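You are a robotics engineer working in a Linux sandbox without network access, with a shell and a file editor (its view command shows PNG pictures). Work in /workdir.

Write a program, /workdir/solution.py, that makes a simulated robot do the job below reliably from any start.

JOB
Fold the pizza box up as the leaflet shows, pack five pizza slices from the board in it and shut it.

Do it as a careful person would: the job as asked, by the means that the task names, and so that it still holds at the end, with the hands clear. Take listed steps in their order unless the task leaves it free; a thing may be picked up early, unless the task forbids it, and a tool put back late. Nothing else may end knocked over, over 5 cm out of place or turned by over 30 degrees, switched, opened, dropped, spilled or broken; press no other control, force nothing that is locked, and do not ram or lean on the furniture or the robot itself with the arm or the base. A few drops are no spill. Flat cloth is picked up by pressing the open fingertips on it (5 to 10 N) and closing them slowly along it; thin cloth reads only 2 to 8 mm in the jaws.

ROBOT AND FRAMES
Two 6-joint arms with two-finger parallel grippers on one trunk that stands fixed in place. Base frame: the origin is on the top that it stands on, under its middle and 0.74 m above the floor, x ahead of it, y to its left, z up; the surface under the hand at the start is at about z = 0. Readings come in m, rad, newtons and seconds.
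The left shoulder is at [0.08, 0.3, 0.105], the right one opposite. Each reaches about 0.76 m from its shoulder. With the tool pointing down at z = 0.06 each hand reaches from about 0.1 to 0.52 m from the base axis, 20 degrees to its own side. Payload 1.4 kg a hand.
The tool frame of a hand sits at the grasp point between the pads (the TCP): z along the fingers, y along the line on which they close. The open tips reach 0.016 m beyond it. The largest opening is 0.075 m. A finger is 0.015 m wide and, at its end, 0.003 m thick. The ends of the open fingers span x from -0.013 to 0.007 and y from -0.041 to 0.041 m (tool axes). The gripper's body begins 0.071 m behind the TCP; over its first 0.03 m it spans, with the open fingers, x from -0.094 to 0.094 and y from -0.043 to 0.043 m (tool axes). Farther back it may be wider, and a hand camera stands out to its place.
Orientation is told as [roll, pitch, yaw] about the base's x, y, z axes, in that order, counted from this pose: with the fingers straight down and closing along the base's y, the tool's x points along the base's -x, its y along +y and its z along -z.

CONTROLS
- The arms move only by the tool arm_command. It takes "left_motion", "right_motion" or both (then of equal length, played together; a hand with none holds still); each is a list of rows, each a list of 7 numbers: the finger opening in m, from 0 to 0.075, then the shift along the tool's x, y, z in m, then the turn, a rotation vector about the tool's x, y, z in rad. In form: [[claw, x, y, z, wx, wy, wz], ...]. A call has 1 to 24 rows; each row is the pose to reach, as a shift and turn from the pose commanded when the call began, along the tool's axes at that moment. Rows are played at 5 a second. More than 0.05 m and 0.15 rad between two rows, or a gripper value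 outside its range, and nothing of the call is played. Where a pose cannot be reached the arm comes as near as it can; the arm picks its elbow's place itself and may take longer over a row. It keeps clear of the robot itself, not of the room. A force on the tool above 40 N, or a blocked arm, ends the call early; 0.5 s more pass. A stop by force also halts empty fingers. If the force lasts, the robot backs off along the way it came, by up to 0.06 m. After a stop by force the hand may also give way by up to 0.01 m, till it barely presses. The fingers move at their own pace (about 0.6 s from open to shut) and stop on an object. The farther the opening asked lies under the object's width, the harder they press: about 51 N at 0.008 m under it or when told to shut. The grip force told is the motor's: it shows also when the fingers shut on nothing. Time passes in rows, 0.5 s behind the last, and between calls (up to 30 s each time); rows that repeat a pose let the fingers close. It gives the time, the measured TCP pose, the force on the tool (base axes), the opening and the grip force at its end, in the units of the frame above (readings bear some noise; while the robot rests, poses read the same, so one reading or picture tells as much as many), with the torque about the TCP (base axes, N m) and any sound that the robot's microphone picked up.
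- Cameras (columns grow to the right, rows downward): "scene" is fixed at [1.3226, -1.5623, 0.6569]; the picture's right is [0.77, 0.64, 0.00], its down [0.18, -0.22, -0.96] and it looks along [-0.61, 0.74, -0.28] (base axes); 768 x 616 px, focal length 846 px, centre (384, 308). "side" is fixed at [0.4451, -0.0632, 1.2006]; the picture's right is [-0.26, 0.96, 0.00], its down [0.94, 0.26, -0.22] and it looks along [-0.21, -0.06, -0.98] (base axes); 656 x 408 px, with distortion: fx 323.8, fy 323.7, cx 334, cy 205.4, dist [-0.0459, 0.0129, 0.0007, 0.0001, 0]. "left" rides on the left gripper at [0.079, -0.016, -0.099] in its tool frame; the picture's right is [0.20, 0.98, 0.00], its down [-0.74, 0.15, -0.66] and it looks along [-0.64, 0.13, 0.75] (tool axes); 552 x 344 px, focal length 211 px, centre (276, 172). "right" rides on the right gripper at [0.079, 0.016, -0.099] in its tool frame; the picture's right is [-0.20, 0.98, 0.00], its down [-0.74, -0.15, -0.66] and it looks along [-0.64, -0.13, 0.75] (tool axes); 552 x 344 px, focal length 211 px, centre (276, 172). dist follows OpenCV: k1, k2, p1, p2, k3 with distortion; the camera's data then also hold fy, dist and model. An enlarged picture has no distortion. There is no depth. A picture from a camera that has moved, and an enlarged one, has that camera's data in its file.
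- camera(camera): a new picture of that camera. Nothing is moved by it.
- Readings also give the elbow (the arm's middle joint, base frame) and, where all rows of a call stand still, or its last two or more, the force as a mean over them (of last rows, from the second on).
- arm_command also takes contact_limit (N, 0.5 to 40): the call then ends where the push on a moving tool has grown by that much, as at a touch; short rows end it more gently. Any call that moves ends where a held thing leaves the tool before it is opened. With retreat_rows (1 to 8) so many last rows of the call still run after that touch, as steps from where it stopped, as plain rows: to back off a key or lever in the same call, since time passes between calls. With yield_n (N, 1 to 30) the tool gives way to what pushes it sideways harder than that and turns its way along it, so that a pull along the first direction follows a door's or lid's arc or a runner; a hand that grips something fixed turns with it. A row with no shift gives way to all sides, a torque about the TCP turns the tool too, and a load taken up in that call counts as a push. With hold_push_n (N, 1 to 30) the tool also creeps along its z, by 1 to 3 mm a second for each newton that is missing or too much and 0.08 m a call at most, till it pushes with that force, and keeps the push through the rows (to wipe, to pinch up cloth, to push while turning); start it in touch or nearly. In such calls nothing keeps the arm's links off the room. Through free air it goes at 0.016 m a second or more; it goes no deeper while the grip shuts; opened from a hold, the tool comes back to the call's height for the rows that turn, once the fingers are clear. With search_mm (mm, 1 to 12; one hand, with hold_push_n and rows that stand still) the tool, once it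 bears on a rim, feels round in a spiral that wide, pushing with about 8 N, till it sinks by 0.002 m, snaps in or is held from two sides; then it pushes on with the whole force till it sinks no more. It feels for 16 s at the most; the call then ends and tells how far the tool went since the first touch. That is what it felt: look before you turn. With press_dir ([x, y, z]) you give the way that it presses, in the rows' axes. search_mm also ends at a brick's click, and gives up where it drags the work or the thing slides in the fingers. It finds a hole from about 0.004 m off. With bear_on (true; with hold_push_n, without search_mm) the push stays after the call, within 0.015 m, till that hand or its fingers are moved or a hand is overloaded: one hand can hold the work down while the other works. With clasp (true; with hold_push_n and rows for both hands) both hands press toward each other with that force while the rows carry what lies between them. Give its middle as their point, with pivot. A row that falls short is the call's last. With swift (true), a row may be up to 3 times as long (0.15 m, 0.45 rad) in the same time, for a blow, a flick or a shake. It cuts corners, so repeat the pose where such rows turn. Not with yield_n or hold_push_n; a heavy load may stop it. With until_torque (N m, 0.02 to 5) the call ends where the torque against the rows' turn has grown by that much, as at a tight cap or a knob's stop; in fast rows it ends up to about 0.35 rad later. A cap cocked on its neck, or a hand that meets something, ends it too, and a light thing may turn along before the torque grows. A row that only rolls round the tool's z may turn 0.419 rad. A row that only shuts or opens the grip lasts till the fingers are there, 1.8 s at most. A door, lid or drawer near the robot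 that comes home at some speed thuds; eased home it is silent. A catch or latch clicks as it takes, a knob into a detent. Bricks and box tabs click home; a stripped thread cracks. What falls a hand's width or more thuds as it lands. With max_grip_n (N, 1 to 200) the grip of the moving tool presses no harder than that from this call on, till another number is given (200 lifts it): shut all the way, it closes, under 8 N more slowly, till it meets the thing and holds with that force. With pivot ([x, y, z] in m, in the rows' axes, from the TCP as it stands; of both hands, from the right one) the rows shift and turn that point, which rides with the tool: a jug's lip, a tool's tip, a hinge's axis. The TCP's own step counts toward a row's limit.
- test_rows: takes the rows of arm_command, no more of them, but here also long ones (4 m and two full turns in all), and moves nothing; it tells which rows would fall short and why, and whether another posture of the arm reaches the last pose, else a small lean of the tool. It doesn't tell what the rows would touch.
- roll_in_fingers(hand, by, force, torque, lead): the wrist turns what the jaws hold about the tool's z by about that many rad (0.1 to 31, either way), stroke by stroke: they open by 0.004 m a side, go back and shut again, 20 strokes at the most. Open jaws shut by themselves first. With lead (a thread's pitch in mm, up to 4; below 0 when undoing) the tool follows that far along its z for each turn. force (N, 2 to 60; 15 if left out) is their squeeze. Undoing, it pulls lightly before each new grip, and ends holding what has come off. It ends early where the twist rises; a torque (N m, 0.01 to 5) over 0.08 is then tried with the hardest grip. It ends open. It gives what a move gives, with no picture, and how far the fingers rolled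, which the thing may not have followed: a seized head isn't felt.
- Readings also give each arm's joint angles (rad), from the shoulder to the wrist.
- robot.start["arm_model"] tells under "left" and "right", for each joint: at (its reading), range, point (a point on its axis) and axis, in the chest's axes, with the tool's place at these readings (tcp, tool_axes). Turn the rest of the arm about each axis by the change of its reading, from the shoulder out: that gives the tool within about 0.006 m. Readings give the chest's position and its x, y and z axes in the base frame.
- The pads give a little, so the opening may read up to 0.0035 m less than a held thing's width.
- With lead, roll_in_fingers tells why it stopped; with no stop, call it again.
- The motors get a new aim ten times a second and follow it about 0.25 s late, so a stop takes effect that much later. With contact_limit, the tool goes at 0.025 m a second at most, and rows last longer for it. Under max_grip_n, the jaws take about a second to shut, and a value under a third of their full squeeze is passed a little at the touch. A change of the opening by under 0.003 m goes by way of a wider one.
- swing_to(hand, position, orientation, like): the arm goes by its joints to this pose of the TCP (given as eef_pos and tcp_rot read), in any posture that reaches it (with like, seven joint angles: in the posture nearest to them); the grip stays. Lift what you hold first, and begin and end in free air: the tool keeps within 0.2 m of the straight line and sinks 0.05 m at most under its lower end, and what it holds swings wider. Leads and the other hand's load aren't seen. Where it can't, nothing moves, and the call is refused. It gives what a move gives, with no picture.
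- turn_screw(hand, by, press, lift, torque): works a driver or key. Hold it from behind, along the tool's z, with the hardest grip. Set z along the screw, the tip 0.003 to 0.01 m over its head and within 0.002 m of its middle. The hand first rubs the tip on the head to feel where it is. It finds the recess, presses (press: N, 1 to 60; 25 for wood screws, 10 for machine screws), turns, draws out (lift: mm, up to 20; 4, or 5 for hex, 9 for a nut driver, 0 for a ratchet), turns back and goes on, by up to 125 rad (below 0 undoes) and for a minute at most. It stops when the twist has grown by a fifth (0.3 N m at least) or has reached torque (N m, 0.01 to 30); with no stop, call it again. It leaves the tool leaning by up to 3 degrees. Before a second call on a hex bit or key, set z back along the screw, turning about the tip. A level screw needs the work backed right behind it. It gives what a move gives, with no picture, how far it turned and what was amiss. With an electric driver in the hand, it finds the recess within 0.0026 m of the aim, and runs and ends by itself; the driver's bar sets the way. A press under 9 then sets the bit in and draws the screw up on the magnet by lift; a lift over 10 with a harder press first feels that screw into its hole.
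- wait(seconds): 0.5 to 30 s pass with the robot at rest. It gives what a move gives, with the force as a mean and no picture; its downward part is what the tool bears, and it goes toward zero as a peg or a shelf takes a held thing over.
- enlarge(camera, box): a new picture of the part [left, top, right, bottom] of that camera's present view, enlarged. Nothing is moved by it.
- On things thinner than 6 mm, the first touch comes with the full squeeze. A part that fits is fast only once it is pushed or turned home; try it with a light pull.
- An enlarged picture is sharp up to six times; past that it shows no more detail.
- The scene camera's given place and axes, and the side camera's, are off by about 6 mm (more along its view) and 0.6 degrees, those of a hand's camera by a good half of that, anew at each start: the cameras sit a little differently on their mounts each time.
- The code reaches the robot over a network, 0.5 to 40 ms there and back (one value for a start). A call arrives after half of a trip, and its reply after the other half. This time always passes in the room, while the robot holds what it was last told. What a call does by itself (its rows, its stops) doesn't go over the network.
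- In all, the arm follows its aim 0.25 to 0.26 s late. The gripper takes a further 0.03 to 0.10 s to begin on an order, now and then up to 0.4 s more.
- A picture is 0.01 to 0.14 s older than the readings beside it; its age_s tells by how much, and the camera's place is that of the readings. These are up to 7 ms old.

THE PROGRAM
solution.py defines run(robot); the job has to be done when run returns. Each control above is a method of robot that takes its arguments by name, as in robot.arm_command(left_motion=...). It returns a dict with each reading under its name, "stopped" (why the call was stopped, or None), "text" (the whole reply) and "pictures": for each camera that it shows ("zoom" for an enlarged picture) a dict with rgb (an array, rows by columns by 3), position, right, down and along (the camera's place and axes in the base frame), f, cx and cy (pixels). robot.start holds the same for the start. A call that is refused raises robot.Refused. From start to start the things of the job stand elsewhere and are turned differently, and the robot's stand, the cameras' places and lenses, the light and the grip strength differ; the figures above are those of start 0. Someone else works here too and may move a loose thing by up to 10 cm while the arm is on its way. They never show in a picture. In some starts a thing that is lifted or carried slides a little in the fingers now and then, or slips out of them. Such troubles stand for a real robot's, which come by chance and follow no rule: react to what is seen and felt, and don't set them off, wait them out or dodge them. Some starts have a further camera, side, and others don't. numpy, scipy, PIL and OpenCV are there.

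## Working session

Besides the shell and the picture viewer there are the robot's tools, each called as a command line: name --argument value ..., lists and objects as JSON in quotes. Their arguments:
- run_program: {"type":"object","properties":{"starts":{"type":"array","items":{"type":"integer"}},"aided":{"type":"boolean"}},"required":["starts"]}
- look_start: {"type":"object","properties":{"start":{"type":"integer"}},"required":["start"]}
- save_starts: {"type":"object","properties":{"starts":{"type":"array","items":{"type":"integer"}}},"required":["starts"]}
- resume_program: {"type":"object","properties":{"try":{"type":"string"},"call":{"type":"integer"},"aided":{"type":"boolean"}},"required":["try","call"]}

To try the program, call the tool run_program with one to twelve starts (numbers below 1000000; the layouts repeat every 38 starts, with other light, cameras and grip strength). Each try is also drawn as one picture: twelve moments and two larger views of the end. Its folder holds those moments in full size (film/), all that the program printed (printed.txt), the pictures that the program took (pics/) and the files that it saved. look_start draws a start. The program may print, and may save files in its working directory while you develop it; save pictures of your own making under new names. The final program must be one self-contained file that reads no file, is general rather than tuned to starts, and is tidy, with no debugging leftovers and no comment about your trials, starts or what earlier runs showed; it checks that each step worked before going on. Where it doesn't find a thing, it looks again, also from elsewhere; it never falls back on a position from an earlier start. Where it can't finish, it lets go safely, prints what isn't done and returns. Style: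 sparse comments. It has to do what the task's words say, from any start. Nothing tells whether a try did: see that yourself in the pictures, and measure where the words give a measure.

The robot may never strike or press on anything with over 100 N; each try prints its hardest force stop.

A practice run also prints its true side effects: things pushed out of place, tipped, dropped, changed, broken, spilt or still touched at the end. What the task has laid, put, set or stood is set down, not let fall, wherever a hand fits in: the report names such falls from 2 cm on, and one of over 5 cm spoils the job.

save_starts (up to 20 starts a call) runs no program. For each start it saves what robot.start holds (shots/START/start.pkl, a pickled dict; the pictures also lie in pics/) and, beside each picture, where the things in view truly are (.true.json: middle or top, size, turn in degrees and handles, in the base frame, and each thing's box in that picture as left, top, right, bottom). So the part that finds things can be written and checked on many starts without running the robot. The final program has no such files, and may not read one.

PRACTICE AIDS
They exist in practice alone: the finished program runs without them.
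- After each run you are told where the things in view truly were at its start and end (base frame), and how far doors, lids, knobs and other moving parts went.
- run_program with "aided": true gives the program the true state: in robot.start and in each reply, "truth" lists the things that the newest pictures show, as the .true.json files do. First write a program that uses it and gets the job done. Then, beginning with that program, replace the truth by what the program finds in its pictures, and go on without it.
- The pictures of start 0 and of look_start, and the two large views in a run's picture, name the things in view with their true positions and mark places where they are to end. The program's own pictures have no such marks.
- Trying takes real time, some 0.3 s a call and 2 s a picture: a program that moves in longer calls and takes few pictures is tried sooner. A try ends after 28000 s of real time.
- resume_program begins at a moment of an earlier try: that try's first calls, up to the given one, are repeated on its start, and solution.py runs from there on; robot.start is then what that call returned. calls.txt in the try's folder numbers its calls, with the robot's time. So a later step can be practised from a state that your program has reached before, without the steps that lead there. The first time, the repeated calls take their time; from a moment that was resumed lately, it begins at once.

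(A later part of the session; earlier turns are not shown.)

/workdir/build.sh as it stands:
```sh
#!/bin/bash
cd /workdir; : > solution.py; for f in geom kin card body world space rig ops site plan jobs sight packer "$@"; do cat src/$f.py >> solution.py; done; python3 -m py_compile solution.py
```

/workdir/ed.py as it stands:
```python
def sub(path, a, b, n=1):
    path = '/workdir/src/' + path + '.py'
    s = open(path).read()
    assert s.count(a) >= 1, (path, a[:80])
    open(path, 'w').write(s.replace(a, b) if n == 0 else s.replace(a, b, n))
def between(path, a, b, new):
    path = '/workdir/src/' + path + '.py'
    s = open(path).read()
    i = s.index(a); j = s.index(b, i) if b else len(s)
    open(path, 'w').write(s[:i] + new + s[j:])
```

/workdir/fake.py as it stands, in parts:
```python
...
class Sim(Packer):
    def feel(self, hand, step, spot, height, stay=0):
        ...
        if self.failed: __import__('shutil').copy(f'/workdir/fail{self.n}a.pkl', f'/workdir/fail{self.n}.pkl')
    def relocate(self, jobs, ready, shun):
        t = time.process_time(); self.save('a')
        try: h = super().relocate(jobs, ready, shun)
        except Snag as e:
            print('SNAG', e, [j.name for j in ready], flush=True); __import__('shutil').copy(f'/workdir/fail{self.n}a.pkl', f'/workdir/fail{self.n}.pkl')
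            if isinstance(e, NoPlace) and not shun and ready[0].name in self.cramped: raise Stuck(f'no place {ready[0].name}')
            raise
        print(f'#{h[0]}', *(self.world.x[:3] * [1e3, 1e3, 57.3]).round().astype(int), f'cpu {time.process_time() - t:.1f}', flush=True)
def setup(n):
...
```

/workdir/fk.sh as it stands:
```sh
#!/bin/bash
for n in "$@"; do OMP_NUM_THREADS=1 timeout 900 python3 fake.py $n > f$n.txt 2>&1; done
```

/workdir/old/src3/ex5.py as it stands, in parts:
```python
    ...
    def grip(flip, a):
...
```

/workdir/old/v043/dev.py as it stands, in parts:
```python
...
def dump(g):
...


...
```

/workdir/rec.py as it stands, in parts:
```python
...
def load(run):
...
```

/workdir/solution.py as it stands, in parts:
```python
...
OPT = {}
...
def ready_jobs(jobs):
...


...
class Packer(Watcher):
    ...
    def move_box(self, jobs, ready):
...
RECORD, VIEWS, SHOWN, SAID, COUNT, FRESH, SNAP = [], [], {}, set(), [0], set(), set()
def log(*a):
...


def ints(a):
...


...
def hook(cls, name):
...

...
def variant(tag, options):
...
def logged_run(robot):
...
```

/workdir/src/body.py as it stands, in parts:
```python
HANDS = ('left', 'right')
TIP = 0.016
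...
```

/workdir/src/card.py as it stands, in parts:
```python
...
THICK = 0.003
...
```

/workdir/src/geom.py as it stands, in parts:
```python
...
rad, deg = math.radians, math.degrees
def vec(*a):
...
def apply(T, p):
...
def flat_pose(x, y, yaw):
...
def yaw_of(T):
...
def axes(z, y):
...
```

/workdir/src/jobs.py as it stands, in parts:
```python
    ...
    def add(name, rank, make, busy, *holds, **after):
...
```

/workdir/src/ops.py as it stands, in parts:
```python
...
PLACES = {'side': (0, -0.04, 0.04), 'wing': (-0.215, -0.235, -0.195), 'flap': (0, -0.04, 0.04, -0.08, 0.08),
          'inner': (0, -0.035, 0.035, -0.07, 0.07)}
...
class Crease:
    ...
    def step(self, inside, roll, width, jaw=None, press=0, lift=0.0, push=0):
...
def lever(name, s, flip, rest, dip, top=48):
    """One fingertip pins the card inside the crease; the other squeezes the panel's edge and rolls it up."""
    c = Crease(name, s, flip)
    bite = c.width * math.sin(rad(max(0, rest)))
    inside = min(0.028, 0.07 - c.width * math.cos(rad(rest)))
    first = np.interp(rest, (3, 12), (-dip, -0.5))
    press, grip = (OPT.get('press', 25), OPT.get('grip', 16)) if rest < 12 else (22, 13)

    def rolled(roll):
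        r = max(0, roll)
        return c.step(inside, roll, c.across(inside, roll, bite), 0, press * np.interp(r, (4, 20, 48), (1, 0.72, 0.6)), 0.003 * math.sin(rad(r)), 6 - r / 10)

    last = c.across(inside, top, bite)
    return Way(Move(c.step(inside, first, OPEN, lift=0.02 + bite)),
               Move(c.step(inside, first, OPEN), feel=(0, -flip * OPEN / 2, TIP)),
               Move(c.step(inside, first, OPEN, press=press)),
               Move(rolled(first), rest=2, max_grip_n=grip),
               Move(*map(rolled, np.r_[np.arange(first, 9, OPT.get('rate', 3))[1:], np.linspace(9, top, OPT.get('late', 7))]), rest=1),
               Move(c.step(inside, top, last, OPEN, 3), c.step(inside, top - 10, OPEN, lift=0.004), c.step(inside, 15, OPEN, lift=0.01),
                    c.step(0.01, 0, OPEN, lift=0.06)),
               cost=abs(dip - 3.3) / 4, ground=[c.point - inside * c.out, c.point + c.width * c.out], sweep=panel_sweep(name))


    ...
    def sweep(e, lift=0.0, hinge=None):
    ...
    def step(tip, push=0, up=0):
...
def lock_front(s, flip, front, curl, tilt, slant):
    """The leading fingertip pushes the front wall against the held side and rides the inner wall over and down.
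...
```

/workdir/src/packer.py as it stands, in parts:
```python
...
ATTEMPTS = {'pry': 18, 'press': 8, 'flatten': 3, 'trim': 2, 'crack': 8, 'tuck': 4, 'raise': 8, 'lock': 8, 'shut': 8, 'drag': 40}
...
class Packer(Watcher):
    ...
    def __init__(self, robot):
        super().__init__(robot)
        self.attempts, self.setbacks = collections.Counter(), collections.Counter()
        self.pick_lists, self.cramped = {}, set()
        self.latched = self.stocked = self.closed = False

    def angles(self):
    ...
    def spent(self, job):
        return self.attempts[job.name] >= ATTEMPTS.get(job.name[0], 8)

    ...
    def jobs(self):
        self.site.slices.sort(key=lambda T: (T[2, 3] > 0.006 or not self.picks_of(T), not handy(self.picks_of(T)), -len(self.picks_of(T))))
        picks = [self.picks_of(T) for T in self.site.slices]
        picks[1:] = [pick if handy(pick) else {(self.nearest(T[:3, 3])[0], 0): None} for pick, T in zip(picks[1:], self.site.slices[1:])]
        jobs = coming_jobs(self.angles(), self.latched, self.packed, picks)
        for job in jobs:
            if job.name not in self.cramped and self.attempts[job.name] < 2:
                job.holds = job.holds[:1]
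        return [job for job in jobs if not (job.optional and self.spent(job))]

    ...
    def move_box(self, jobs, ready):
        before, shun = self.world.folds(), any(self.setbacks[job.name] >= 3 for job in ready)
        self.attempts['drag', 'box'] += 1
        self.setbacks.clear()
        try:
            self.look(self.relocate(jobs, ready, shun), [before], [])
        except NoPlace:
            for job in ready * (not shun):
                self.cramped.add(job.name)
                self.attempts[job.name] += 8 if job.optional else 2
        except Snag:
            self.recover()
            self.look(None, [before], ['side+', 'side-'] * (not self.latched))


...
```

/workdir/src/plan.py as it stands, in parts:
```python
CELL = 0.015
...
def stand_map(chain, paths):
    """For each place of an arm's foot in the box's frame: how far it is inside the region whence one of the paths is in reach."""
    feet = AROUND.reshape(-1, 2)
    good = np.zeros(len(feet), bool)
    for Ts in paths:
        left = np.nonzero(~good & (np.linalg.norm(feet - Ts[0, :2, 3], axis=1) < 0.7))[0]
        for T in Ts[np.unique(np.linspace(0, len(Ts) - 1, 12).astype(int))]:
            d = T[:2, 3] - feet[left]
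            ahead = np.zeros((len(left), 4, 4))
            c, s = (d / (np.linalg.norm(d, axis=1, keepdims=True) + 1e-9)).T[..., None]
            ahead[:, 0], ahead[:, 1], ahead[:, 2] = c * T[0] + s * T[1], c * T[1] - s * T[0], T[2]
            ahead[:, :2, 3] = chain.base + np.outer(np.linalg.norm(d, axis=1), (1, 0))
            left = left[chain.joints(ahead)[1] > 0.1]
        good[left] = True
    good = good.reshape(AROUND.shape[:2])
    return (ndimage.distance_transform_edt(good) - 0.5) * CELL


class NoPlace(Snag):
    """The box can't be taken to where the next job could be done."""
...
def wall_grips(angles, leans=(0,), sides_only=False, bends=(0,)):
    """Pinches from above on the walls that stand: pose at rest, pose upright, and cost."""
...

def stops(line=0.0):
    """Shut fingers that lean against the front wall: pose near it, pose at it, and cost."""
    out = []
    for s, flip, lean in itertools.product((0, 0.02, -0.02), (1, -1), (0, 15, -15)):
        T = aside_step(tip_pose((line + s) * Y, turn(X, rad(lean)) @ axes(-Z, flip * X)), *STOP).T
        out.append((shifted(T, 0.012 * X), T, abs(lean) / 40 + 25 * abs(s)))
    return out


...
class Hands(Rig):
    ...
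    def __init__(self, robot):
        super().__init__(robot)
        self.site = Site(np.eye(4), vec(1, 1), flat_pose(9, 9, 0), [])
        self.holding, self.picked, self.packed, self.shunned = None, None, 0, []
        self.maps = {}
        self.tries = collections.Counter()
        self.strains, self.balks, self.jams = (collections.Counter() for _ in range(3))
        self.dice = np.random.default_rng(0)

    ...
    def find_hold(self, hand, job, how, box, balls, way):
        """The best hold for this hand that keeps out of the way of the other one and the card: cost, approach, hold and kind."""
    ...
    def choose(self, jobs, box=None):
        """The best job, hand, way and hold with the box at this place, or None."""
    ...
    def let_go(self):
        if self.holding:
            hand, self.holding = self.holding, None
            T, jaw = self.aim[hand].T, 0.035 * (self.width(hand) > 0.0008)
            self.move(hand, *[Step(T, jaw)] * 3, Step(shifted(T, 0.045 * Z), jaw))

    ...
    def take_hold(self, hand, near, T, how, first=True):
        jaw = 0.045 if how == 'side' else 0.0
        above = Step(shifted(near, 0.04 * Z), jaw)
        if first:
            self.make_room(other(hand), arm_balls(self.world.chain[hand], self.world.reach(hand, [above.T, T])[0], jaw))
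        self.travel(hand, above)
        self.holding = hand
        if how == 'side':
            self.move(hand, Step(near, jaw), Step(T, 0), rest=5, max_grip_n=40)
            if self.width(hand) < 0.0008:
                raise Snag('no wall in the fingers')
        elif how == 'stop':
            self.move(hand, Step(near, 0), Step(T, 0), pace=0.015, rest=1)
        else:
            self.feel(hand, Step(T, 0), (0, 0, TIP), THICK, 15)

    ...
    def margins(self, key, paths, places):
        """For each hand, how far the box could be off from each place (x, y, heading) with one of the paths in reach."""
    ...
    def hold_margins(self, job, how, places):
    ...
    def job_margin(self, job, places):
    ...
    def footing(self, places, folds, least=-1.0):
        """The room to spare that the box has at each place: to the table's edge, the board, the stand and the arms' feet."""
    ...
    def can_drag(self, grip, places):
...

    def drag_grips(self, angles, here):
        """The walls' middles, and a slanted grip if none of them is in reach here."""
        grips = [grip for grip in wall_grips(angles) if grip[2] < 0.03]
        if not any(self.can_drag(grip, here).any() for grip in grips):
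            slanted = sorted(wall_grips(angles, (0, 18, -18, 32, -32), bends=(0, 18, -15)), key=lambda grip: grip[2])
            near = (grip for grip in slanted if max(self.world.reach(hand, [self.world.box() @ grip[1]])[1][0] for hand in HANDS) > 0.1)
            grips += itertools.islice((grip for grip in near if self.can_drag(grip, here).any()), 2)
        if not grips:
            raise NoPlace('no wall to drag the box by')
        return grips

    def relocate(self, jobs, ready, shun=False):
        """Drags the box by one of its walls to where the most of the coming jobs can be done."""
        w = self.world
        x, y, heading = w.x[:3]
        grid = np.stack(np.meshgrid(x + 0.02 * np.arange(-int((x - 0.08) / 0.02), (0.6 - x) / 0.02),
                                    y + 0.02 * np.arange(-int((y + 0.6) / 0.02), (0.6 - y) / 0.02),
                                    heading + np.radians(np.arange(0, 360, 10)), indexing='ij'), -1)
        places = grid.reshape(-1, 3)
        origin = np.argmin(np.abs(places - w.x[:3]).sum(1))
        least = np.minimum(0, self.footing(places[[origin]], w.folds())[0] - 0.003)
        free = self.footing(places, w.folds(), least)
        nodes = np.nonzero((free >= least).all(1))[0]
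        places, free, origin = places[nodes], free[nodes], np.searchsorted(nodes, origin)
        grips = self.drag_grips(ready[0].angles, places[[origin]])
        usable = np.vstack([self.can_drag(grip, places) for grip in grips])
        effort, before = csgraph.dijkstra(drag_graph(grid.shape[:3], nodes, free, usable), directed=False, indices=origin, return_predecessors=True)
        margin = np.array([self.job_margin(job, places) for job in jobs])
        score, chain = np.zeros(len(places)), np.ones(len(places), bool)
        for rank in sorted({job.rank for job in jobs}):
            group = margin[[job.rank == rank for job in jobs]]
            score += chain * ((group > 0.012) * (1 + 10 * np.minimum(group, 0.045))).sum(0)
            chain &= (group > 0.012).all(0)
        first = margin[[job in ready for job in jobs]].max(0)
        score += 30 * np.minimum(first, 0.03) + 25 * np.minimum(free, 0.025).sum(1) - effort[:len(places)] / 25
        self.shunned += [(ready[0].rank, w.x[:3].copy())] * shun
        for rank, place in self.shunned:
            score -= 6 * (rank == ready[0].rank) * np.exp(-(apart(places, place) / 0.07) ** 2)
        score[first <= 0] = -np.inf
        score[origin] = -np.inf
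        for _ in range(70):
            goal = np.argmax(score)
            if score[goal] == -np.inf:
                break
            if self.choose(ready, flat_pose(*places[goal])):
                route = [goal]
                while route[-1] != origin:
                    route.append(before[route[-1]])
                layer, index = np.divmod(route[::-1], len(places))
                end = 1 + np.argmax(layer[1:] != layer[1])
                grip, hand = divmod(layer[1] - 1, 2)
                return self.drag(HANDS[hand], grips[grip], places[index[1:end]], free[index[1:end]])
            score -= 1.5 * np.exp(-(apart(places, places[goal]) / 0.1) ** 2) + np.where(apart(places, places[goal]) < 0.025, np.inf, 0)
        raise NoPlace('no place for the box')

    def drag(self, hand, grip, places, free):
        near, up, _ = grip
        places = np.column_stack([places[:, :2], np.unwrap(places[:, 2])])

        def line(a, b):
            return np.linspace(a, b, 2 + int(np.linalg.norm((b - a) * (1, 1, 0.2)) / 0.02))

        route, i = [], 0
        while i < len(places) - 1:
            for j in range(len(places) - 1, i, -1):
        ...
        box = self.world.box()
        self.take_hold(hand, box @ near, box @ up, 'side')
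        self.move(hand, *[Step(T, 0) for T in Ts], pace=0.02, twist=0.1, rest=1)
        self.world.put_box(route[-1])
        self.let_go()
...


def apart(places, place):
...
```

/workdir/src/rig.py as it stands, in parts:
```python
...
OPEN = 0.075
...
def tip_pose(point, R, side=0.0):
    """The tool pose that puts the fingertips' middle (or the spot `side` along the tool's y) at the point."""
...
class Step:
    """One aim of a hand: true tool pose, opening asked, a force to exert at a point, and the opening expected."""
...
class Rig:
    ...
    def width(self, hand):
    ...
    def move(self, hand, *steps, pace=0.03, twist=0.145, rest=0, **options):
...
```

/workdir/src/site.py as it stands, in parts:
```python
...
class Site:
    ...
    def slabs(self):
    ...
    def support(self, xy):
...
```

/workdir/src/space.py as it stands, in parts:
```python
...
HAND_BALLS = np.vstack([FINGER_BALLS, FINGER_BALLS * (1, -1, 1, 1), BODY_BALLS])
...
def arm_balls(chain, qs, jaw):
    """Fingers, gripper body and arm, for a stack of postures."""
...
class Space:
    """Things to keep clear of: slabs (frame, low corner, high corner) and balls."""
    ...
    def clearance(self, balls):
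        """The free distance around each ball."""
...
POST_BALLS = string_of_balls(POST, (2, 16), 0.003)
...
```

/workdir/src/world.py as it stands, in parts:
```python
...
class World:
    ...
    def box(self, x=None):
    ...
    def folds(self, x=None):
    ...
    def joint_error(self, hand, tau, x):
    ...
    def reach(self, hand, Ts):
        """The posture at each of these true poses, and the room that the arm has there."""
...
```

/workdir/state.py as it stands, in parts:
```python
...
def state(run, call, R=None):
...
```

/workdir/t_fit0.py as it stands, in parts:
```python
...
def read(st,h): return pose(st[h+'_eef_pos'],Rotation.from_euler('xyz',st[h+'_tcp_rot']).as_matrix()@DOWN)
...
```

```bash
cd /workdir && cat state.py; python3 - <<'E'
import pickle
T=pickle.load(open('tables.pkl','rb')); print(type(T),len(T))
if isinstance(T,list): T=dict(enumerate(T))
for n in range(20,28):
    r=pickle.load(open(f'runs/049_start{n}/rec.pkl','rb'))
    s=r['views'][-1]['site']; T[n]=(s['table'],s['half'])
pickle.dump(T,open('tables.pkl','wb'))
E
(./fk.sh 23 0 1 &  ./fk.sh 27 2 3 4; wait); for n in 23 27 0 1 2 3 4; do echo "== $n"; grep -E "SNAG|STUCK|DONE|shut|Error" f$n.txt | cut -c1-150; tail -4 f$n.txt | head -2; done
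```

```text
"""Rebuilds the packer's state at a recorded view."""
import pickle, sys, time
for f in 'geom kin card body world space rig ops site plan jobs sight packer'.split():
    exec(compile(open(f'/workdir/src/{f}.py').read(), f'src/{f}.py', 'exec'))
np.set_printoptions(suppress=True, precision=1, linewidth=200)
class Bot:
    class Refused(Exception): pass
def state(run, call, R=None):
    R = R or pickle.load(open(f'/workdir/runs/{run}/rec.pkl', 'rb'))
    v = [v for v in R['views'] if v['call'] <= call][-1]
    b = Bot(); b.start = R['start']
    p = Packer(b)
    p.world.x, p.world.P = v['x'].copy(), v['P'].copy()
    vars(p.site).update(v['site']); p.packed = v['packed']
    p.now = v['reply']
    for h in HANDS: p.rebase(h, p.width(h))
    p.latched = locked(p.world.folds()); p.R, p.v = R, v
    return p
<class 'dict'> 20
== 23
shut lid r cost 0.9 t=626 cpu 0.2
DONE 626 drags 8 cpu 83
pack4 slice r cost 0.3 t=561 cpu 0.1
#r 390 -262 75 cpu 1.7
== 27
SNAG no wall to drag the box by [('pry', 'side+'), ('pry', 'side-')]
SNAG no wall to drag the box by [('pry', 'side+'), ('pry', 'side-')]
STUCK no place ('pry', 'side+')
SNAG no wall to drag the box by [('pry', 'side+'), ('pry', 'side-')]
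SNAG no wall to drag the box by [('pry', 'side+'), ('pry', 'side-')]
== 0
shut lid r cost 0.7 t=592 cpu 0.2
DONE 592 drags 4 cpu 44
pack3 slice r cost 0.7 t=516 cpu 0.1
pack4 slice l cost 0.6 t=540 cpu 0.1
== 1
shut lid r cost 0.7 t=629 cpu 0.2
DONE 629 drags 4 cpu 47
pack3 slice l cost 0.7 t=561 cpu 0.1
pack4 slice l cost 0.6 t=579 cpu 0.0
== 2
shut lid r cost 0.9 t=662 cpu 0.1
DONE 662 drags 7 cpu 77
pack3 slice l cost 0.7 t=584 cpu 0.1
pack4 slice l cost 1.1 t=609 cpu 0.1
== 3
shut lid r cost 0.5 t=627 cpu 0.1
DONE 627 drags 6 cpu 64
pack4 slice l cost 0.3 t=568 cpu 0.1
#l 281 50 103 cpu 1.6
== 4
shut lid r cost 0.7 t=622 cpu 0.2
DONE 622 drags 7 cpu 63
pack3 slice r cost 0.0 t=547 cpu 0.1
pack4 slice l cost 1.1 t=571 cpu 0.1
```

```bash
cd /workdir && cat src/site.py && cat > t_s23.py <<'E'
exec(open('state.py').read())
p=state('049_start23',291)
print(p.world.x[:3]*[1e3,1e3,57.3], {k:round(v) for k,v in p.angles().items()})
print('board',p.site.board[:2,3]*1e3,deg(yaw_of(p.site.board)),'table',p.site.table[:2,3]*1e3,deg(yaw_of(p.site.table)),p.site.half*1e3)
p.cramped.add(('lock','front'))
jobs=p.jobs(); job=jobs[0]; print(job.name,len(job.ways),len(job.grips), len(job.holds))
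print('footing',p.footing(p.world.x[None,:3],p.world.folds())*1e3)
here=p.world.x[None,:3]
grips=p.drag_grips(job.angles,here); print([(g[1][:3,3]*1e3,p.can_drag(g,here).ravel()) for g in grips])
p.here=p.world.box()
for hand in HANDS:
    print(hand,sum(p.sweep(hand,job,w,p.here) is not None for w in job.ways))
old=p.choose
def ch(j,b):
    r=old(j,b); print('choose',b[:2,3]*1e3,round(deg(yaw_of(b))),bool(r),[sum(p.sweep(h,job,w,b) is not None for w in job.ways) for h in HANDS]); return r
p.choose=ch
p.drag=lambda *a: print('drag',a[0],a[2][-1])
try: p.relocate(jobs,[job])
except Snag as e: print(e)
E
python3 t_s23.py | head -30; python3 rec.py 049_start23 286 292 all 3
```

```text
BOARD = vec(0.1175, 0.15, 0.012)
FEET = [(flat_pose(0.06, y, 0), vec(0.042, 0.102, 0.05)) for y in (0.3, -0.3)] + [(np.eye(4), vec(0.055, 0.055, 0.07))]
SLICE = vec(0.021, 0.0525, 0.02)


def outside(frame, half, xy):
    """The distance of points from a rectangle on the table; below zero inside it."""
    d = np.abs((xy[..., :2] - frame[:2, 3]) @ frame[:2, :2]) - half[:2]
    return np.linalg.norm(np.maximum(d, 0), axis=-1) + np.minimum(d.max(-1), 0)


class Site:
    """The table and what stands on it besides the box."""

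    def __init__(self, table, half, board, slices):
        self.table, self.half, self.board, self.slices = table, half, board, slices

    def slabs(self):
        return [(self.board, BOARD * (-1, -1, 0), BOARD)] + [(T, SLICE * (-1, -1, 0), SLICE) for T in self.slices] + [
            (foot, half * (-1, -1, 0), half) for foot, half in FEET[:2]]

    def support(self, xy):
        return -outside(self.table, self.half, xy)

    def room(self, xy, height):
        """The room to spare around points of the card that are at this height: to the board, the stand and the feet."""
        free = np.ones((len(xy), 3))
        free[:, 1] = xy[:, 0] - 0.09 + np.maximum(0, 0.42 - np.abs(xy[:, 1]))
        if height < 0.016:
            free[:, 0] = outside(self.board, BOARD, xy) - 0.015
        elif height < 0.04 and self.slices:
            free[:, 0] = np.min([outside(T, SLICE, xy) for T in self.slices], 0) - 0.012
        if height > 0.0045:
            free[:, 2] = np.min([outside(foot, half, xy) for foot, half in FEET], 0) - 0.02
        return free
[ 308.1 -336.4   98.5] {'front': 35, 'rim': 24, 'inner': 0, 'back': 0, 'lid': 0, 'flap': 0, 'side+': 79, 'ear+': 84, 'heel+': 87, 'wing+': 0, 'side-': 83, 'ear-': 84, 'heel-': 86, 'wing-': 0}
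board [255.4 -10.3] 102.0 table [-247.8   10.5] -1.5000000000000002 [ 748. 1000.]
('lock', 'front') 84 65 2
footing [[103.2  91.9  84.   39.1]]
[(array([  0. , 126.5,  44.5]), array([False, False])), (array([  0. , 126.5,  44.5]), array([False,  True])), (array([   0. , -126.5,   44.5]), array([False,  True])), (array([   0. , -126.5,   44.5]), array([False,  True]))]
left 0
right 15
choose [ 308.1 -276.4] -171 False [0, 0]
choose [ 288.1 -296.4] 179 False [0, 0]
no place for the box
```

View /workdir/pics/m.png

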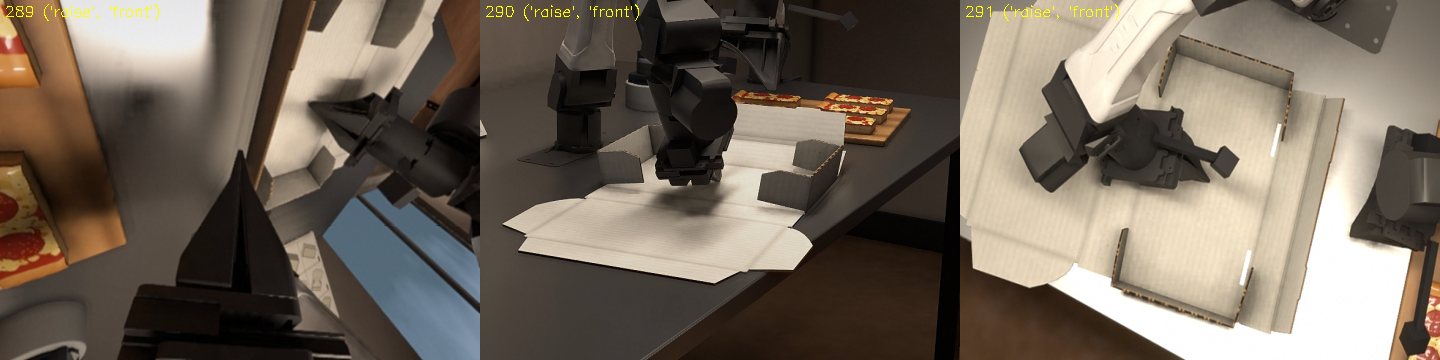

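```bash
cd /workdir && python3 - <<'E'
from ed import *
sub('plan', "    return (ndimage.distance_transform_edt(good) - 0.5) * CELL", "    return np.where(good, ndimage.distance_transform_edt(good) - 0.5, 0.5 - ndimage.distance_transform_edt(~good)) * CELL")
E
cat > t_s23b.py <<'E'
exec(open('state.py').read())
p=state('049_start23',291)
p.cramped.add(('lock','front'))
jobs=p.jobs(); job=jobs[0]
w=p.world;x,y,heading=w.x[:3]
grid = np.stack(np.meshgrid(x + 0.02 * np.arange(-int((x - 0.08) / 0.02), (0.6 - x) / 0.02), y + 0.02 * np.arange(-int((y + 0.6) / 0.02), (0.6 - y) / 0.02), heading + np.radians(np.arange(0, 360, 10)), indexing='ij'), -1)
places=grid.reshape(-1,3)
free=p.footing(places,w.folds(),0); ok=(free>=0).all(1)&(places[:,1]<0); places=places[ok]; free=free[ok]
m=p.job_margin(job,places)
work=p.margins((job.name,None),None,places); hs=[p.hold_margins(job,h,places) for h in job.holds]
for i in np.argsort(-m)[:40]:
    b=flat_pose(*places[i]); t=time.time(); r=p.choose([job],b)
    print(places[i]*[1e3,1e3,57.3],round(m[i]*1e3),'work',work[:,i]*1e3,'side',hs[0][:,i]*1e3,'press',hs[1][:,i]*1e3,r and (r[1],round(r[2].cost,1),r[4][2]=='side'),[sum(p.sweep(h,job,w_,b) is not None for w_ in job.ways) for h in HANDS])
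E
python3 t_s23b.py
```

```text
[ 308.1 -276.4  188.5] 8 work [  7.5 -46.6] side [ 34.9 233. ] press [ -2.  141.2] None [0, 0]
[ 288.1 -296.4  178.5] 8 work [  7.5 -73.3] side [ 26. 203.] press [-17.5 120.1] None [0, 0]
[ 308.1 -296.4  168.5] -8 work [ -7.5 -34.9] side [ -7.5 225.4] press [-34.5 149.4] None [0, 0]
[ 268.1 -276.4  448.5] -8 work [ -7.5 101.7] side [ -7.5 203. ] press [-43.3 118.4] None [0, 9]
[ 308.1 -296.4  178.5] -8 work [ -7.5 -46.6] side [  7.5 233. ] press [-26.1 139.3] None [0, 0]
[ 328.1 -276.4  188.5] -8 work [ -7.5 -34.9] side [ 13.7 247.9] press [-11. 161.] None [0, 0]
[ 328.1 -276.4  438.5] -8 work [-13.7  97.5] side [ -7.5 254.5] press [-46.  175.5] None [0, 11]
[ 308.1 -296.4  158.5] -8 work [-13.7  -7.5] side [ -7.5 221. ] press [-44.9 157.7] None [0, 0]
[ 328.1 -296.4  158.5] -8 work [-13.7   7.5] side [ -7.5 254.5] press [-54.6 177.4] None [0, 0]
[ 348.1 -296.4  188.5] -8 work [-22.5  -7.5] side [ -7.5 262.5] press [-38.1 184.1] None [0, 0]
[ 328.1 -296.4  178.5] -8 work [ -7.5 -34.9] side [ -7.5 247.9] press [-35.2 158.6] None [0, 0]
[ 328.1 -296.4  168.5] -8 work [ -7.5 -26. ] side [  7.5 239.9] press [-44.  168.9] None [0, 0]
[ 348.1 -236.4   98.5] -8 work [ -7.5 154.1] side [ -7.5 292.5] press [-41.6 175.5] None [0, 13]
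[ 348.1 -276.4  178.5] -8 work [ -7.5 -13.7] side [  7.5 262.5] press [-27.6 183.3] None [0, 0]
[ 368.1 -236.4   98.5] -8 work [ -7.5 149.1] side [ -7.5 307.5] press [-49.  185.4] None [0, 14]
[ 348.1 -276.4  188.5] -8 work [ -7.5 -22.5] side [  7.5 262.5] press [-20.6 180.8] None [0, 0]
[ 308.1 -316.4  168.5] -14 work [-13.7 -54.3] side [-13.7 219.5] press [-52.3 145.5] None [0, 0]
[ 348.1 -296.4  178.5] -14 work [-13.7 -22.5] side [ -7.5 262.5] press [-44.9 178. ] None [0, 0]
[ 348.1 -256.4  448.5] -14 work [-26.  127.5] side [-13.7 279.1] press [-46.7 183.1] None [0, 12]
[ 348.1 -276.4  438.5] -14 work [-22.5  97.5] side [-13.7 283.7] press [-52.6 189.1] None [0, 11]
[ 348.1 -296.4  428.5] -14 work [-26.   67.5] side [-13.7 277.1] press [-59.7 188. ] None [0, 8]
[ 328.1 -316.4  188.5] -14 work [-37.5 -13.7] side [ -7.5 254.5] press [-46.7 169.1] None [0, 0]
[ 348.1 -296.4  168.5] -14 work [-26.   -7.5] side [-13.7 262.9] press [-54.  188.5] None [0, 0]
[ 328.1 -296.4  438.5] -14 work [-26.  112.5] side [-13.7 251.4] press [-65.  175.9] None [0, 12]
[ 368.1 -296.4  418.5] -14 work [-22.5   7.5] side [-13.7 288.3] press [-57.1 190. ] None [0, 3]
[ 348.1 -316.4  188.5] -14 work [-37.5  -7.5] side [-13.7 262.9] press [-55.7 188.5] None [0, 0]
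[ 388.1 -276.4  428.5] -14 work [-26.   37.5] side [-13.7 315.6] press [-56.5 186.5] None [0, 4]
[ 288.1 -276.4  448.5] -14 work [-13.7 116.2] side [-13.7 218. ] press [-47.9 138.4] None [0, 11]
[ 308.1 -256.4   98.5] -22 work [-22.5 142.5] side [-22.5 247.5] press [-47.7 164.4] None [0, 12]
[ 308.1 -296.4  188.5] -22 work [-22.5 -54.3] side [  7.5 219.5] press [-20.  144.9] None [0, 0]
[ 308.1 -276.4  448.5] -22 work [-37.5 130.8] side [-22.5 233. ] press [-53.2 158.3] None [0, 12]
[ 308.1 -336.4  188.5] -22 work [-52.5 -22.5] side [-22.5 229.7] press [-56.5 155.9] None [0, 0]
[ 388.1 -296.4  418.5] -22 work [-26.   -7.5] side [-22.5 321.5] press [-65.2 189.8] None [0, 2]
[ 348.1 -296.4  158.5] -22 work [-26.   13.7] side [-22.5 268.3] press [-64.8 182.9] None [0, 1]
[ 308.1 -316.4  158.5] -22 work [-26.  -22.5] side [-13.7 229.7] press [-62.6 154.6] None [0, 0]
[ 348.1 -296.4  198.5] -22 work [-59.6   7.5] side [-22.5 262.9] press [-33.8 186.5] None [0, 0]
[ 288.1 -336.4  188.5] -22 work [-52.5 -22.5] side [-22.5 215.5] press [-48.9 137.2] None [0, 0]
[ 408.1 -256.4  448.5] -22 work [-34.9  98.6] side [-22.5 281. ] press [-70.2 180.1] None [0, 10]
[ 368.1 -216.4  108.5] -22 work [-22.5 175.6] side [-22.5 307.5] press [-44.4 189.5] None [0, 12]
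[ 288.1 -256.4   98.5] -22 work [-22.5 113.4] side [-22.5 217.5] press [-42.4 144.4] None [0, 11]
```

```bash
cd /workdir && cat > t_s27.py <<'E'
exec(open('state.py').read())
p=state('049_start27',40)
print(p.world.x[:3]*[1e3,1e3,57.3],'board',p.site.board[:2,3]*1e3,deg(yaw_of(p.site.board)),'table',p.site.table[:2,3]*1e3,deg(yaw_of(p.site.table)),p.site.half*1e3, p.world.chain['right'].base)
B=p.world.box()
for name in ('side+','side-'):
  for top in (48,36,26):
    for s in (0,-0.04,0.04,-0.06,0.06):
        out=[]
        for flip in (1,-1):
            way=lever(name,s,flip,0,3.3,top)
            q,room=p.world.reach('right',B@way.Ts)
            out.append((round(room.min(),2),int(room.argmin()),len(room)))
        print(name,top,s,out,p.site.support(apply(B,way.ground))*1e3)
E
python3 t_s27.py; sed -n 60,96p src/kin.py
```

```text
[ 386.5 -362.2   92.7] board [405.1  83.7] 162.0 table [-200. -324.] 0.0 [796. 672.] [ 0.1 -0.3]
side+ 48 0 [(np.float64(-0.21), 14, 19), (np.float64(-0.23), 14, 19)] [315.1 385.1]
side+ 48 -0.04 [(np.float64(-0.21), 14, 19), (np.float64(-0.25), 14, 19)] [313.3 383.2]
side+ 48 0.04 [(np.float64(-0.21), 14, 19), (np.float64(-0.21), 14, 19)] [317.  386.9]
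side+ 48 -0.06 [(np.float64(-0.22), 14, 19), (np.float64(-0.26), 14, 19)] [312.4 382.3]
side+ 48 0.06 [(np.float64(-0.21), 14, 19), (np.float64(-0.21), 14, 19)] [317.9 387.8]
side+ 36 0 [(np.float64(-0.02), 14, 19), (np.float64(-0.03), 14, 19)] [315.1 385.1]
side+ 36 -0.04 [(np.float64(-0.02), 14, 19), (np.float64(-0.03), 14, 19)] [313.3 383.2]
side+ 36 0.04 [(np.float64(-0.02), 14, 19), (np.float64(-0.02), 14, 19)] [317.  386.9]
side+ 36 -0.06 [(np.float64(-0.02), 14, 19), (np.float64(-0.04), 14, 19)] [312.4 382.3]
side+ 36 0.06 [(np.float64(-0.02), 14, 19), (np.float64(-0.02), 14, 19)] [317.9 387.8]
side+ 26 0 [(np.float64(0.13), 14, 19), (np.float64(0.14), 14, 19)] [315.1 385.1]
side+ 26 -0.04 [(np.float64(0.09), 18, 19), (np.float64(0.14), 14, 19)] [313.3 383.2]
side+ 26 0.04 [(np.float64(0.13), 14, 19), (np.float64(0.14), 14, 19)] [317.  386.9]
side+ 26 -0.06 [(np.float64(-0.01), 18, 19), (np.float64(0.14), 14, 19)] [312.4 382.3]
side+ 26 0.06 [(np.float64(0.13), 14, 19), (np.float64(0.14), 14, 19)] [317.9 387.8]
side- 48 0 [(np.float64(-0.31), 18, 19), (np.float64(-0.11), 18, 19)] [104.  34.]
side- 48 -0.04 [(np.float64(-0.35), 18, 19), (np.float64(-0.16), 18, 19)] [102.1  32.2]
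side- 48 0.04 [(np.float64(-0.17), 18, 19), (np.float64(-0.11), 18, 19)] [105.8  35.9]
side- 48 -0.06 [(np.float64(-0.4), 18, 19), (np.float64(-0.2), 18, 19)] [101.2  31.3]
side- 48 0.06 [(np.float64(-0.14), 18, 19), (np.float64(-0.11), 18, 19)] [106.7  36.8]
side- 36 0 [(np.float64(-0.31), 18, 19), (np.float64(-0.11), 18, 19)] [104.  34.]
side- 36 -0.04 [(np.float64(-0.35), 18, 19), (np.float64(-0.16), 18, 19)] [102.1  32.2]
side- 36 0.04 [(np.float64(-0.17), 18, 19), (np.float64(-0.11), 18, 19)] [105.8  35.9]
side- 36 -0.06 [(np.float64(-0.4), 18, 19), (np.float64(-0.2), 18, 19)] [101.2  31.3]
side- 36 0.06 [(np.float64(-0.14), 18, 19), (np.float64(-0.11), 18, 19)] [106.7  36.8]
side- 26 0 [(np.float64(-0.31), 18, 19), (np.float64(-0.11), 18, 19)] [104.  34.]
side- 26 -0.04 [(np.float64(-0.35), 18, 19), (np.float64(-0.16), 18, 19)] [102.1  32.2]
side- 26 0.04 [(np.float64(-0.17), 18, 19), (np.float64(-0.11), 18, 19)] [105.8  35.9]
side- 26 -0.06 [(np.float64(-0.4), 18, 19), (np.float64(-0.2), 18, 19)] [101.2  31.3]
side- 26 0.06 [(np.float64(-0.14), 18, 19), (np.float64(-0.11), 18, 19)] [106.7  36.8]
        yaw = np.arctan2(d[:, 1], d[:, 0])
        out = np.column_stack([np.cos(yaw), np.sin(yaw), 0 * yaw])
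        side = np.cross(Z, out)
        z = R[:, :, 2]
        lean = np.arcsin(np.clip((z * side).sum(1), -1, 1))
        pitch = np.arctan2((z * out).sum(1), z[:, 2]) % (2 * math.pi)
        z0 = self.rest @ self.home[:3, 2]
        swing = pitch - math.atan2(z0[0], z0[2]) % (2 * math.pi)
        a, b, c = self.links
        reach = w[:, 2] + 1j * np.hypot(*d.T) - c * np.exp(1j * swing) - self.shoulder
        cos = (np.abs(reach) ** 2 - abs(a) ** 2 - abs(b) ** 2) / (2 * abs(a) * abs(b))
        bend = np.arccos(np.clip(cos, -1, 1))
        d3 = bend - np.angle(b / a)
        d2 = np.angle(reach / (a + b * np.exp(1j * d3)))
        q = np.empty((len(Ts), 6))
        q[:, 0] = self.sign[0] * wrap(yaw - self.yaw0)
        q[:, 1] = self.at[1] + d2
        q[:, 2] = self.at[2] + d3
        q[:, 3] = self.at[3] + wrap(swing - d2 - d3)
        q[:, 4] = self.at[4] + np.sign(self.tilt_axis[0]) * (lean - math.asin(z0[1]))
        x = np.cross(side, z)
        x /= np.maximum(np.linalg.norm(x, axis=1, keepdims=True), 1e-9)
        roll = np.arctan2((np.cross(x, R[:, :, 0]) * z).sum(1), (x * R[:, :, 0]).sum(1))
        x0, h0 = unit(np.cross(Y, z0)), self.rest @ self.home[:3, 0]
        roll -= math.atan2(np.cross(x0, h0) @ z0, x0 @ h0)
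        q[:, 5] = wrap(self.at[5] + np.sign(self.roll_axis @ z0) * roll)
        q -= error
        room = np.minimum(q - self.range[:, 0], self.range[:, 1] - q).min(1)
        room = np.minimum(room, np.where(cos < 1, bend - 0.25, -0.25 - (cos - 1)))
        close = np.nonzero((np.hypot(*d.T) < 0.27) & (room > 0))[0]
        for share, radius in ((0, 0.062), (0.25, 0.041), (0.5, 0.041)):
            spot = self.shoulder + share * a * np.exp(1j * d2[close, None])
            spot = np.r_[self.base, 0] + spot.imag * out[close] + spot.real * Z - Ts[close, :3, 3]
            spot = np.einsum('nji,nj->ni', R[close], spot)[:, None]
            apart = np.linalg.norm(np.maximum(np.maximum(GRIPPER[:, 0] - spot, spot - GRIPPER[:, 1]), 0), axis=2).min(1)
            room[close] = np.minimum(room[close], 10 * (apart - radius))
        return q, room
```

```bash
cd /workdir && cat > t_s23c.py <<'E'
exec(open('state.py').read())
np.set_printoptions(precision=0)
p=state('049_start23',291)
for place in ((0.348,-0.236,98.5),(0.268,-0.276,88.5),(0.308,-0.276,188.5),(0.308,-0.296,168.5)):
  B=flat_pose(place[0],place[1],rad(place[2])); res=[]
  for s in PLACES['inner']:
    for flip in (1,-1):
      for tilt in (20,8):
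        for sl in (0,14,-14,26,-26):
            way=lock_front(s,flip,35,24,tilt,sl)
            q,room=p.world.reach('left',B@way.Ts)
            res.append((np.sort(room)[1],s,flip,tilt,sl,room,q))
  r=max(res,key=lambda r:r[0]); print(place,r[1:5],(r[5]*100).round().astype(int).tolist(),np.degrees(r[6][r[5].argmin()]))
print(np.degrees(p.world.chain['left'].range).tolist(), np.degrees(p.world.joint_error('left', vec(0, 6, 3.5, 0, 0, 0), p.world.x)))
p=state('049_start27',40)
for flip in (1,-1): print((p.world.reach('right',p.world.box()@lever('side-',0,flip,0,3.3).Ts)[1]*100).round())
E
python3 t_s23c.py
```

```text
(0.348, -0.236, 98.5) (0.035, -1, 20, -26) [39, 39, 40, 40, 40, 41, 41, 41, 41, 42, 42, 42, 43, 34, 21, 19, 17, 15, 11, 10, 9, 9, 8, 7, 7, 7, 7, 8, 8, 7, 7, 7, 10, 10, 7, 7, 8, 10, 12, 11, 7, -3, -24, -27, -28, -28, -28, -27, -25, 6, 34, 34, 34, 34, 6] [ 76.  75.  14.  93. 116. -96.]
(0.268, -0.276, 88.5) (0.07, -1, 20, -26) [44, 44, 45, 45, 45, 45, 46, 46, 46, 46, 46, 47, 47, 33, 21, 19, 17, 15, 12, 10, 10, 10, 10, 10, 10, 11, 11, 12, 12, 10, 10, 11, 13, 13, 11, 11, 12, 13, 15, 15, 12, 4, -6, -25, -26, -26, -26, -25, -6, 11, 34, 34, 34, 34, 8] [ 88.  75.  14.  94. 116. -94.]
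(0.308, -0.276, 188.5) (-0.07, -1, 20, 26) [15, 38, 45, 43, 42, 41, 40, 40, 40, 41, 39, 37, 34, 30, 26, 26, 25, 24, 23, 24, 25, 27, 28, 30, 31, 32, 33, 35, 35, 31, 31, 33, 36, 36, 32, 32, 35, 36, 37, 38, 39, 40, 41, 41, 42, 43, 44, 45, 47, 50, 53, 53, 53, 53, 26] [ 95.  54.  36.  66. 113.   4.]
(0.308, -0.296, 168.5) (-0.07, -1, 20, 26) [86, 101, 101, 98, 96, 93, 91, 88, 85, 81, 72, 62, 50, 36, 21, 18, 15, 11, 5, 3, 3, 4, 4, 5, 7, 8, 9, 11, 11, 7, 7, 9, 13, 13, 8, 8, 11, 13, 14, 15, 15, 12, 9, 6, 6, 6, 7, 10, 14, 22, 39, 39, 39, 39, 0] [ 68.  58.  28.  72.  76. -31.]
[[-148.00015510244782, 173.00002257739104], [-88.00001479634801, 118.0000849493979], [2.000195662801704, 175.00021824019274], [-88.00001479634801, 88.00001479634801], [2.000195662801704, 178.00022525549772], [-118.0000849493979, 118.0000849493979]] [ 0.  0.  0.  1.  2. -4.]
[ -8.   1.   1.   3.  14.  25.  34.  43.  44.  63.  76.  76.  76.  75.  73.  73.  75.  58. -31.]
[  1.   9.   9.  10.  21.  30.  39.  42.  42.  42.  42.  42.  42.  42.  43.  43.  42.  42. -11.]
```

```bash
cd /workdir && cat > t_s23d.py <<'E'
exec(open('state.py').read())
p=state('049_start23',291)
p.cramped.add(('lock','front'))
job=p.jobs()[0]; p.here=p.world.box()
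for place in ((0.308,-0.276,188.5),(0.288,-0.296,178.5),(0.328,-0.276,188.5),(0.308,-0.296,178.5),(0.348,-0.256,178.5)):
  B=flat_pose(place[0],place[1],rad(place[2])); print(place, p.footing(np.array([[place[0],place[1],rad(place[2])]]),p.world.folds())*1e3)
  for way in job.ways:
    q,room=p.world.reach('left',B@way.Ts)
    if room.min()>0.0:
        balls=arm_balls(p.world.chain['left'],q,way.spans)
        c=Space(balls=POST_BALLS).clearance(balls); d=Space(p.site.slabs()).clearance(balls)
        print('  ',round(way.cost,2),round(room.min(),2),'site',round(d.min()*1e3),'post',round(c.min()*1e3),np.unravel_index(c.argmin(),c.shape),len(HAND_BALLS),[bool(p.find_hold('right',job,how,B,balls,way)) for how in job.holds])
E
python3 t_s23d.py
```

```text
(0.308, -0.276, 188.5) [[46.1  3.7 93.1 23.8]]
   1.65 0.15 site -6 post -21 (np.int64(1), np.int64(58)) 52 [False, False]
   2.05 0.16 site -4 post 0 (np.int64(1), np.int64(58)) 52 [False, False]
(0.288, -0.296, 178.5) [[64.4  8.4 54.9 14.1]]
   1.65 0.16 site -6 post -11 (np.int64(1), np.int64(58)) 52 [False, False]
   2.05 0.16 site -4 post 8 (np.int64(1), np.int64(58)) 52 [False, False]
(0.328, -0.276, 188.5) [[ 26.1   9.4 113.1  43.7]]
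   1.65 0.13 site -6 post -9 (np.int64(1), np.int64(58)) 52 [False, False]
   2.05 0.13 site -4 post 12 (np.int64(1), np.int64(58)) 52 [False, False]
(0.308, -0.296, 178.5) [[44.4 12.6 74.9 34.1]]
   1.65 0.02 site -6 post 0 (np.int64(1), np.int64(58)) 52 [False, False]
   2.05 0.02 site -4 post 18 (np.int64(1), np.int64(58)) 52 [False, False]
(0.348, -0.256, 178.5) [[  5.4 -18.2 154.9  74.1]]
   1.65 0.34 site 5 post 45 (np.int64(1), np.int64(61)) 52 [True, True]
   2.05 0.34 site 10 post 68 (np.int64(1), np.int64(51)) 52 [True, True]
```

```bash
cd /workdir && cat > edit52.py <<'E'
from ed import *
sub('ops', "c.step(0.01, 0, OPEN, lift=0.06)),", "c.step(0.014, 15, OPEN, lift=0.058)),")
sub('plan', '''def stops(line=0.0):''', '''def floor_grips():
    """Both fingertips pressed on the flat blank, which they grip better than the table does."""
    return [(T, T, 0.0) for u in (0, -0.1, 0.1, -0.19) for out in (X, Y, -X, -Y) for T in [tip_pose(vec(u, 0, THICK), axes(-Z, out))]]


def stops(line=0.0):''')
sub('plan', "T, jaw = self.aim[hand].T, 0.035 * (self.width(hand) > 0.0008)", "T, jaw = self.aim[hand].T, max(self.aim[hand].jaw, 0.035 * (self.width(hand) > 0.0008))")
sub('plan', "jaw = 0.045 if how == 'side' else 0.0", "jaw = 0.045 if how == 'side' else OPEN if how == 'floor' else 0.0")
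sub('plan', "self.feel(hand, Step(T, 0), (0, 0, TIP), THICK, 15)", "self.feel(hand, Step(T, jaw), (0, 0, TIP), THICK, 15)")
between('plan', "    def drag_grips(", "    def relocate(", '''    def drag_grips(self, angles, here):
        """The walls' middles. If none of them is in reach here, also a slanted grip or else one on the floor."""
        grips = [grip for grip in wall_grips(angles) if grip[2] < 0.03]
        if not any(self.can_drag(grip, here).any() for grip in grips):
            more = sorted(wall_grips(angles, (0, 18, -18, 32, -32), bends=(0, 18, -15)), key=lambda grip: grip[2]) or floor_grips()
            near = (grip for grip in more if max(self.world.reach(hand, [self.world.box() @ grip[1]])[1][0] for hand in HANDS) > 0.1)
            grips += itertools.islice((grip for grip in near if self.can_drag(grip, here).any()), 2)
        if not grips:
            raise NoPlace('no grip to drag the box by')
        return grips

''')
sub('plan', '''        """Drags the box by one of its walls to where the most of the coming jobs can be done."""
        w = self.world
''', '''        """Drags the box to where the most of the coming jobs can be done. If no place was found before, it may crowd the board."""
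        w, need = self.world, max(0, self.cramped[ready[0].name] - 1)
''')
sub('plan', "least = np.minimum(0, self.footing(places[[origin]], w.folds())[0] - 0.003)", "least = np.minimum((0, -0.012 * need, 0, 0), self.footing(places[[origin]], w.folds())[0] - 0.003)")
sub('plan', "- effort[:len(places)] / 25\n", "- effort[:len(places)] / (3 if on_floor(grips[0]) else 25)\n")
sub('plan', "score[first <= 0] = -np.inf", "score[first <= -0.008 * need] = -np.inf")
sub('plan', "            score -= 1.5 * np.exp(-(apart(places, places[goal]) / 0.1) ** 2) + np.where(apart(places, places[goal]) < 0.025, np.inf, 0)\n",
"""            off = apart(places, places[goal])
            score -= 1.5 * np.exp(-(off / 0.1) ** 2) + np.where(off < (0.01 if need else 0.025), np.inf, 0)
""")
sub('plan', '''        self.take_hold(hand, box @ near, box @ up, 'side')
        self.move(hand, *[Step(T, 0) for T in Ts], pace=0.02, twist=0.1, rest=1)
''', '''        self.take_hold(hand, box @ near, box @ up, 'floor' if on_floor(grip) else 'side')
        self.move(hand, *[Step(T, OPEN, -12 * Z) if on_floor(grip) else Step(T, 0) for T in Ts], pace=0.02, twist=0.1, rest=1)
''')
sub('plan', '''def stops(line=0.0):''', '''def on_floor(grip):
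    return apply(grip[1], (0, 0, TIP))[2] < 0.01


def stops(line=0.0):''')
sub('plan', "self.strains, self.balks, self.jams = (collections.Counter() for _ in range(3))", "self.strains, self.balks, self.jams, self.cramped = (collections.Counter() for _ in range(4))")
sub('packer', "self.pick_lists, self.cramped = {}, set()", "self.pick_lists = {}")
sub('packer', "if job.name not in self.cramped and", "if not self.cramped[job.name] and")
sub('packer', "return self.attempts[job.name] >= ATTEMPTS.get(job.name[0], 8)", "return self.attempts[job.name] >= ATTEMPTS.get(job.name[0], 8) or self.cramped[job.name] > (0 if job.optional else 4)")
sub('packer', '''            for job in ready * (not shun):
                self.cramped.add(job.name)
                self.attempts[job.name] += 8 if job.optional else 2
''', '''            self.cramped.update(job.name for job in ready if not shun)
''')
E
python3 edit52.py; sed -i "s/if isinstance(e, NoPlace) and not shun and ready\[0\].name in self.cramped: raise Stuck(f'no place {ready\[0\].name}')/pass/" fake.py; sed -i "s/p.cramped.add(('lock','front'))/p.cramped[('lock','front')]=int(sys.argv[1])/" t_s23.py; (./fk.sh 27 & (python3 t_s23.py 2 | tail -n +8 | tail -5; python3 t_s23.py 3 | tail -n +8 | tail -5); wait); cat f27.txt | cut -c1-100 | head -50
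```

```text
choose [ 308.1 -276.4] 79 False [0, 13]
choose [ 328.1 -296.4] 159 False [0, 0]
choose [ 368.1 -276.4] 59 False [0, 0]
choose [ 268.1 -236.4] 99 True [1, 12]
drag right [ 0.3 -0.2  1.7]
choose [ 268.1 -216.4] 99 False [0, 0]
choose [ 308.1 -256.4] 79 True [1, 11]
drag right [ 0.3 -0.3  7.7]
pry side- r cost 0.0 t=12 cpu 0.0
press side- r cost 0.8 t=27 cpu 0.0
flatten side- r cost 0.0 t=38 cpu 0.0
#r 360 -339 113 cpu 14.5
#r 360 -259 173 cpu 9.3
pry side+ r cost 0.0 t=68 cpu 0.0
press side+ r cost 0.8 t=82 cpu 0.0
flatten side+ r cost 0.0 t=94 cpu 0.0
crack ear+ r cost 1.3 t=112 cpu 0.1
tuck ear+ r cost 0.4 t=135 cpu 0.1
crack heel+ r cost 2.1 t=157 cpu 0.1
tuck heel+ r cost 0.8 t=171 cpu 0.0
#r 380 -319 73 cpu 9.0
#r 380 -279 -17 cpu 9.0
crack heel- r cost 1.4 t=216 cpu 0.1
tuck heel- r cost 0.0 t=240 cpu 0.1
crack ear- r cost 2.0 t=258 cpu 0.1
tuck ear- r cost 1.6 t=272 cpu 0.0
pry inner r cost 0.0 t=289 cpu 0.1
#r 400 -299 63 cpu 9.0
#r 360 -219 163 cpu 8.8
raise front l cost 0.0 t=339 cpu 0.0
lock front l cost 1.5 t=367 cpu 0.1
#r 220 -259 173 cpu 3.3
pry wing+ r cost 0.0 t=393 cpu 0.0
pry wing- r cost 0.0 t=405 cpu 0.0
press wing+ r cost 0.4 t=420 cpu 0.0
flatten wing+ r cost 0.0 t=432 cpu 0.0
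press wing- r cost 0.4 t=448 cpu 0.0
flatten wing- r cost 0.0 t=459 cpu 0.0
pry flap r cost 0.0 t=473 cpu 0.0
press flap r cost 0.3 t=487 cpu 0.0
raise lid r cost 1.2 t=505 cpu 0.1
pack0 slice r cost 0.8 t=531 cpu 0.1
#r 300 -179 83 cpu 3.6
pack1 slice r cost 0.4 t=562 cpu 0.1
pack2 slice r cost 0.7 t=582 cpu 0.1
pack3 slice l cost 0.7 t=610 cpu 0.1
pack4 slice l cost 1.1 t=627 cpu 0.1
shut lid r cost 0.7 t=680 cpu 0.1
DONE 680 drags 8 cpu 85
```

```bash
cd /workdir && cat > src/e18.py <<'E'


@hook(Hands, 'drag')
def _(old, self, hand, grip, places, free):
    log('   to', hand[0], 'floor' * int(on_floor(grip)), ints(places[-1] * [1e3, 1e3, 57.3]))
    return old(self, hand, grip, places, free)


@hook(Packer, 'work')
def _(old, self):
    if OPT.get('floor'):
        jobs = self.jobs()
        self.move_box(jobs, ready_jobs(jobs))
    old(self)


def run(robot):
    variant('e35', [dict(limit=1600), dict(no_side=1, limit=1600), dict(limit=1600, floor=1)])
    SNAP.update(['shut'])
    logged_run(robot)
E
cat > t_fd.py <<'E'
import sys; sys.argv=['x']
exec(open('fake.py').read().split("if __name__")[0])
g=setup(27); print(g.world.x[:3]*[1e3,1e3,57.3]); jobs=g.jobs(); g.move_box(jobs, ready_jobs(jobs))
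E
python3 t_fd.py; ./build.sh dev e18; python3 -c "import ast;ast.parse(open('solution.py').read())"; grep -n "sees_shut\|STEER" solution.py; python3 -m pyflakes solution.py 2>&1 | head
```

```text
[ 380. -359.   93.]
#r 360 -279 163 cpu 14.9
2870:    log('   sees_shut', shut, MERITS[-2:], 'lid', ints([deg(self.world.fold(n)) for n in ('back', 'lid')]), 'true', [round(TRUTH['folds'].get(n, 0)) for n in ('back', 'lid', 'flap')], box_error(self.world))
python3.13: No module named pyflakes
```

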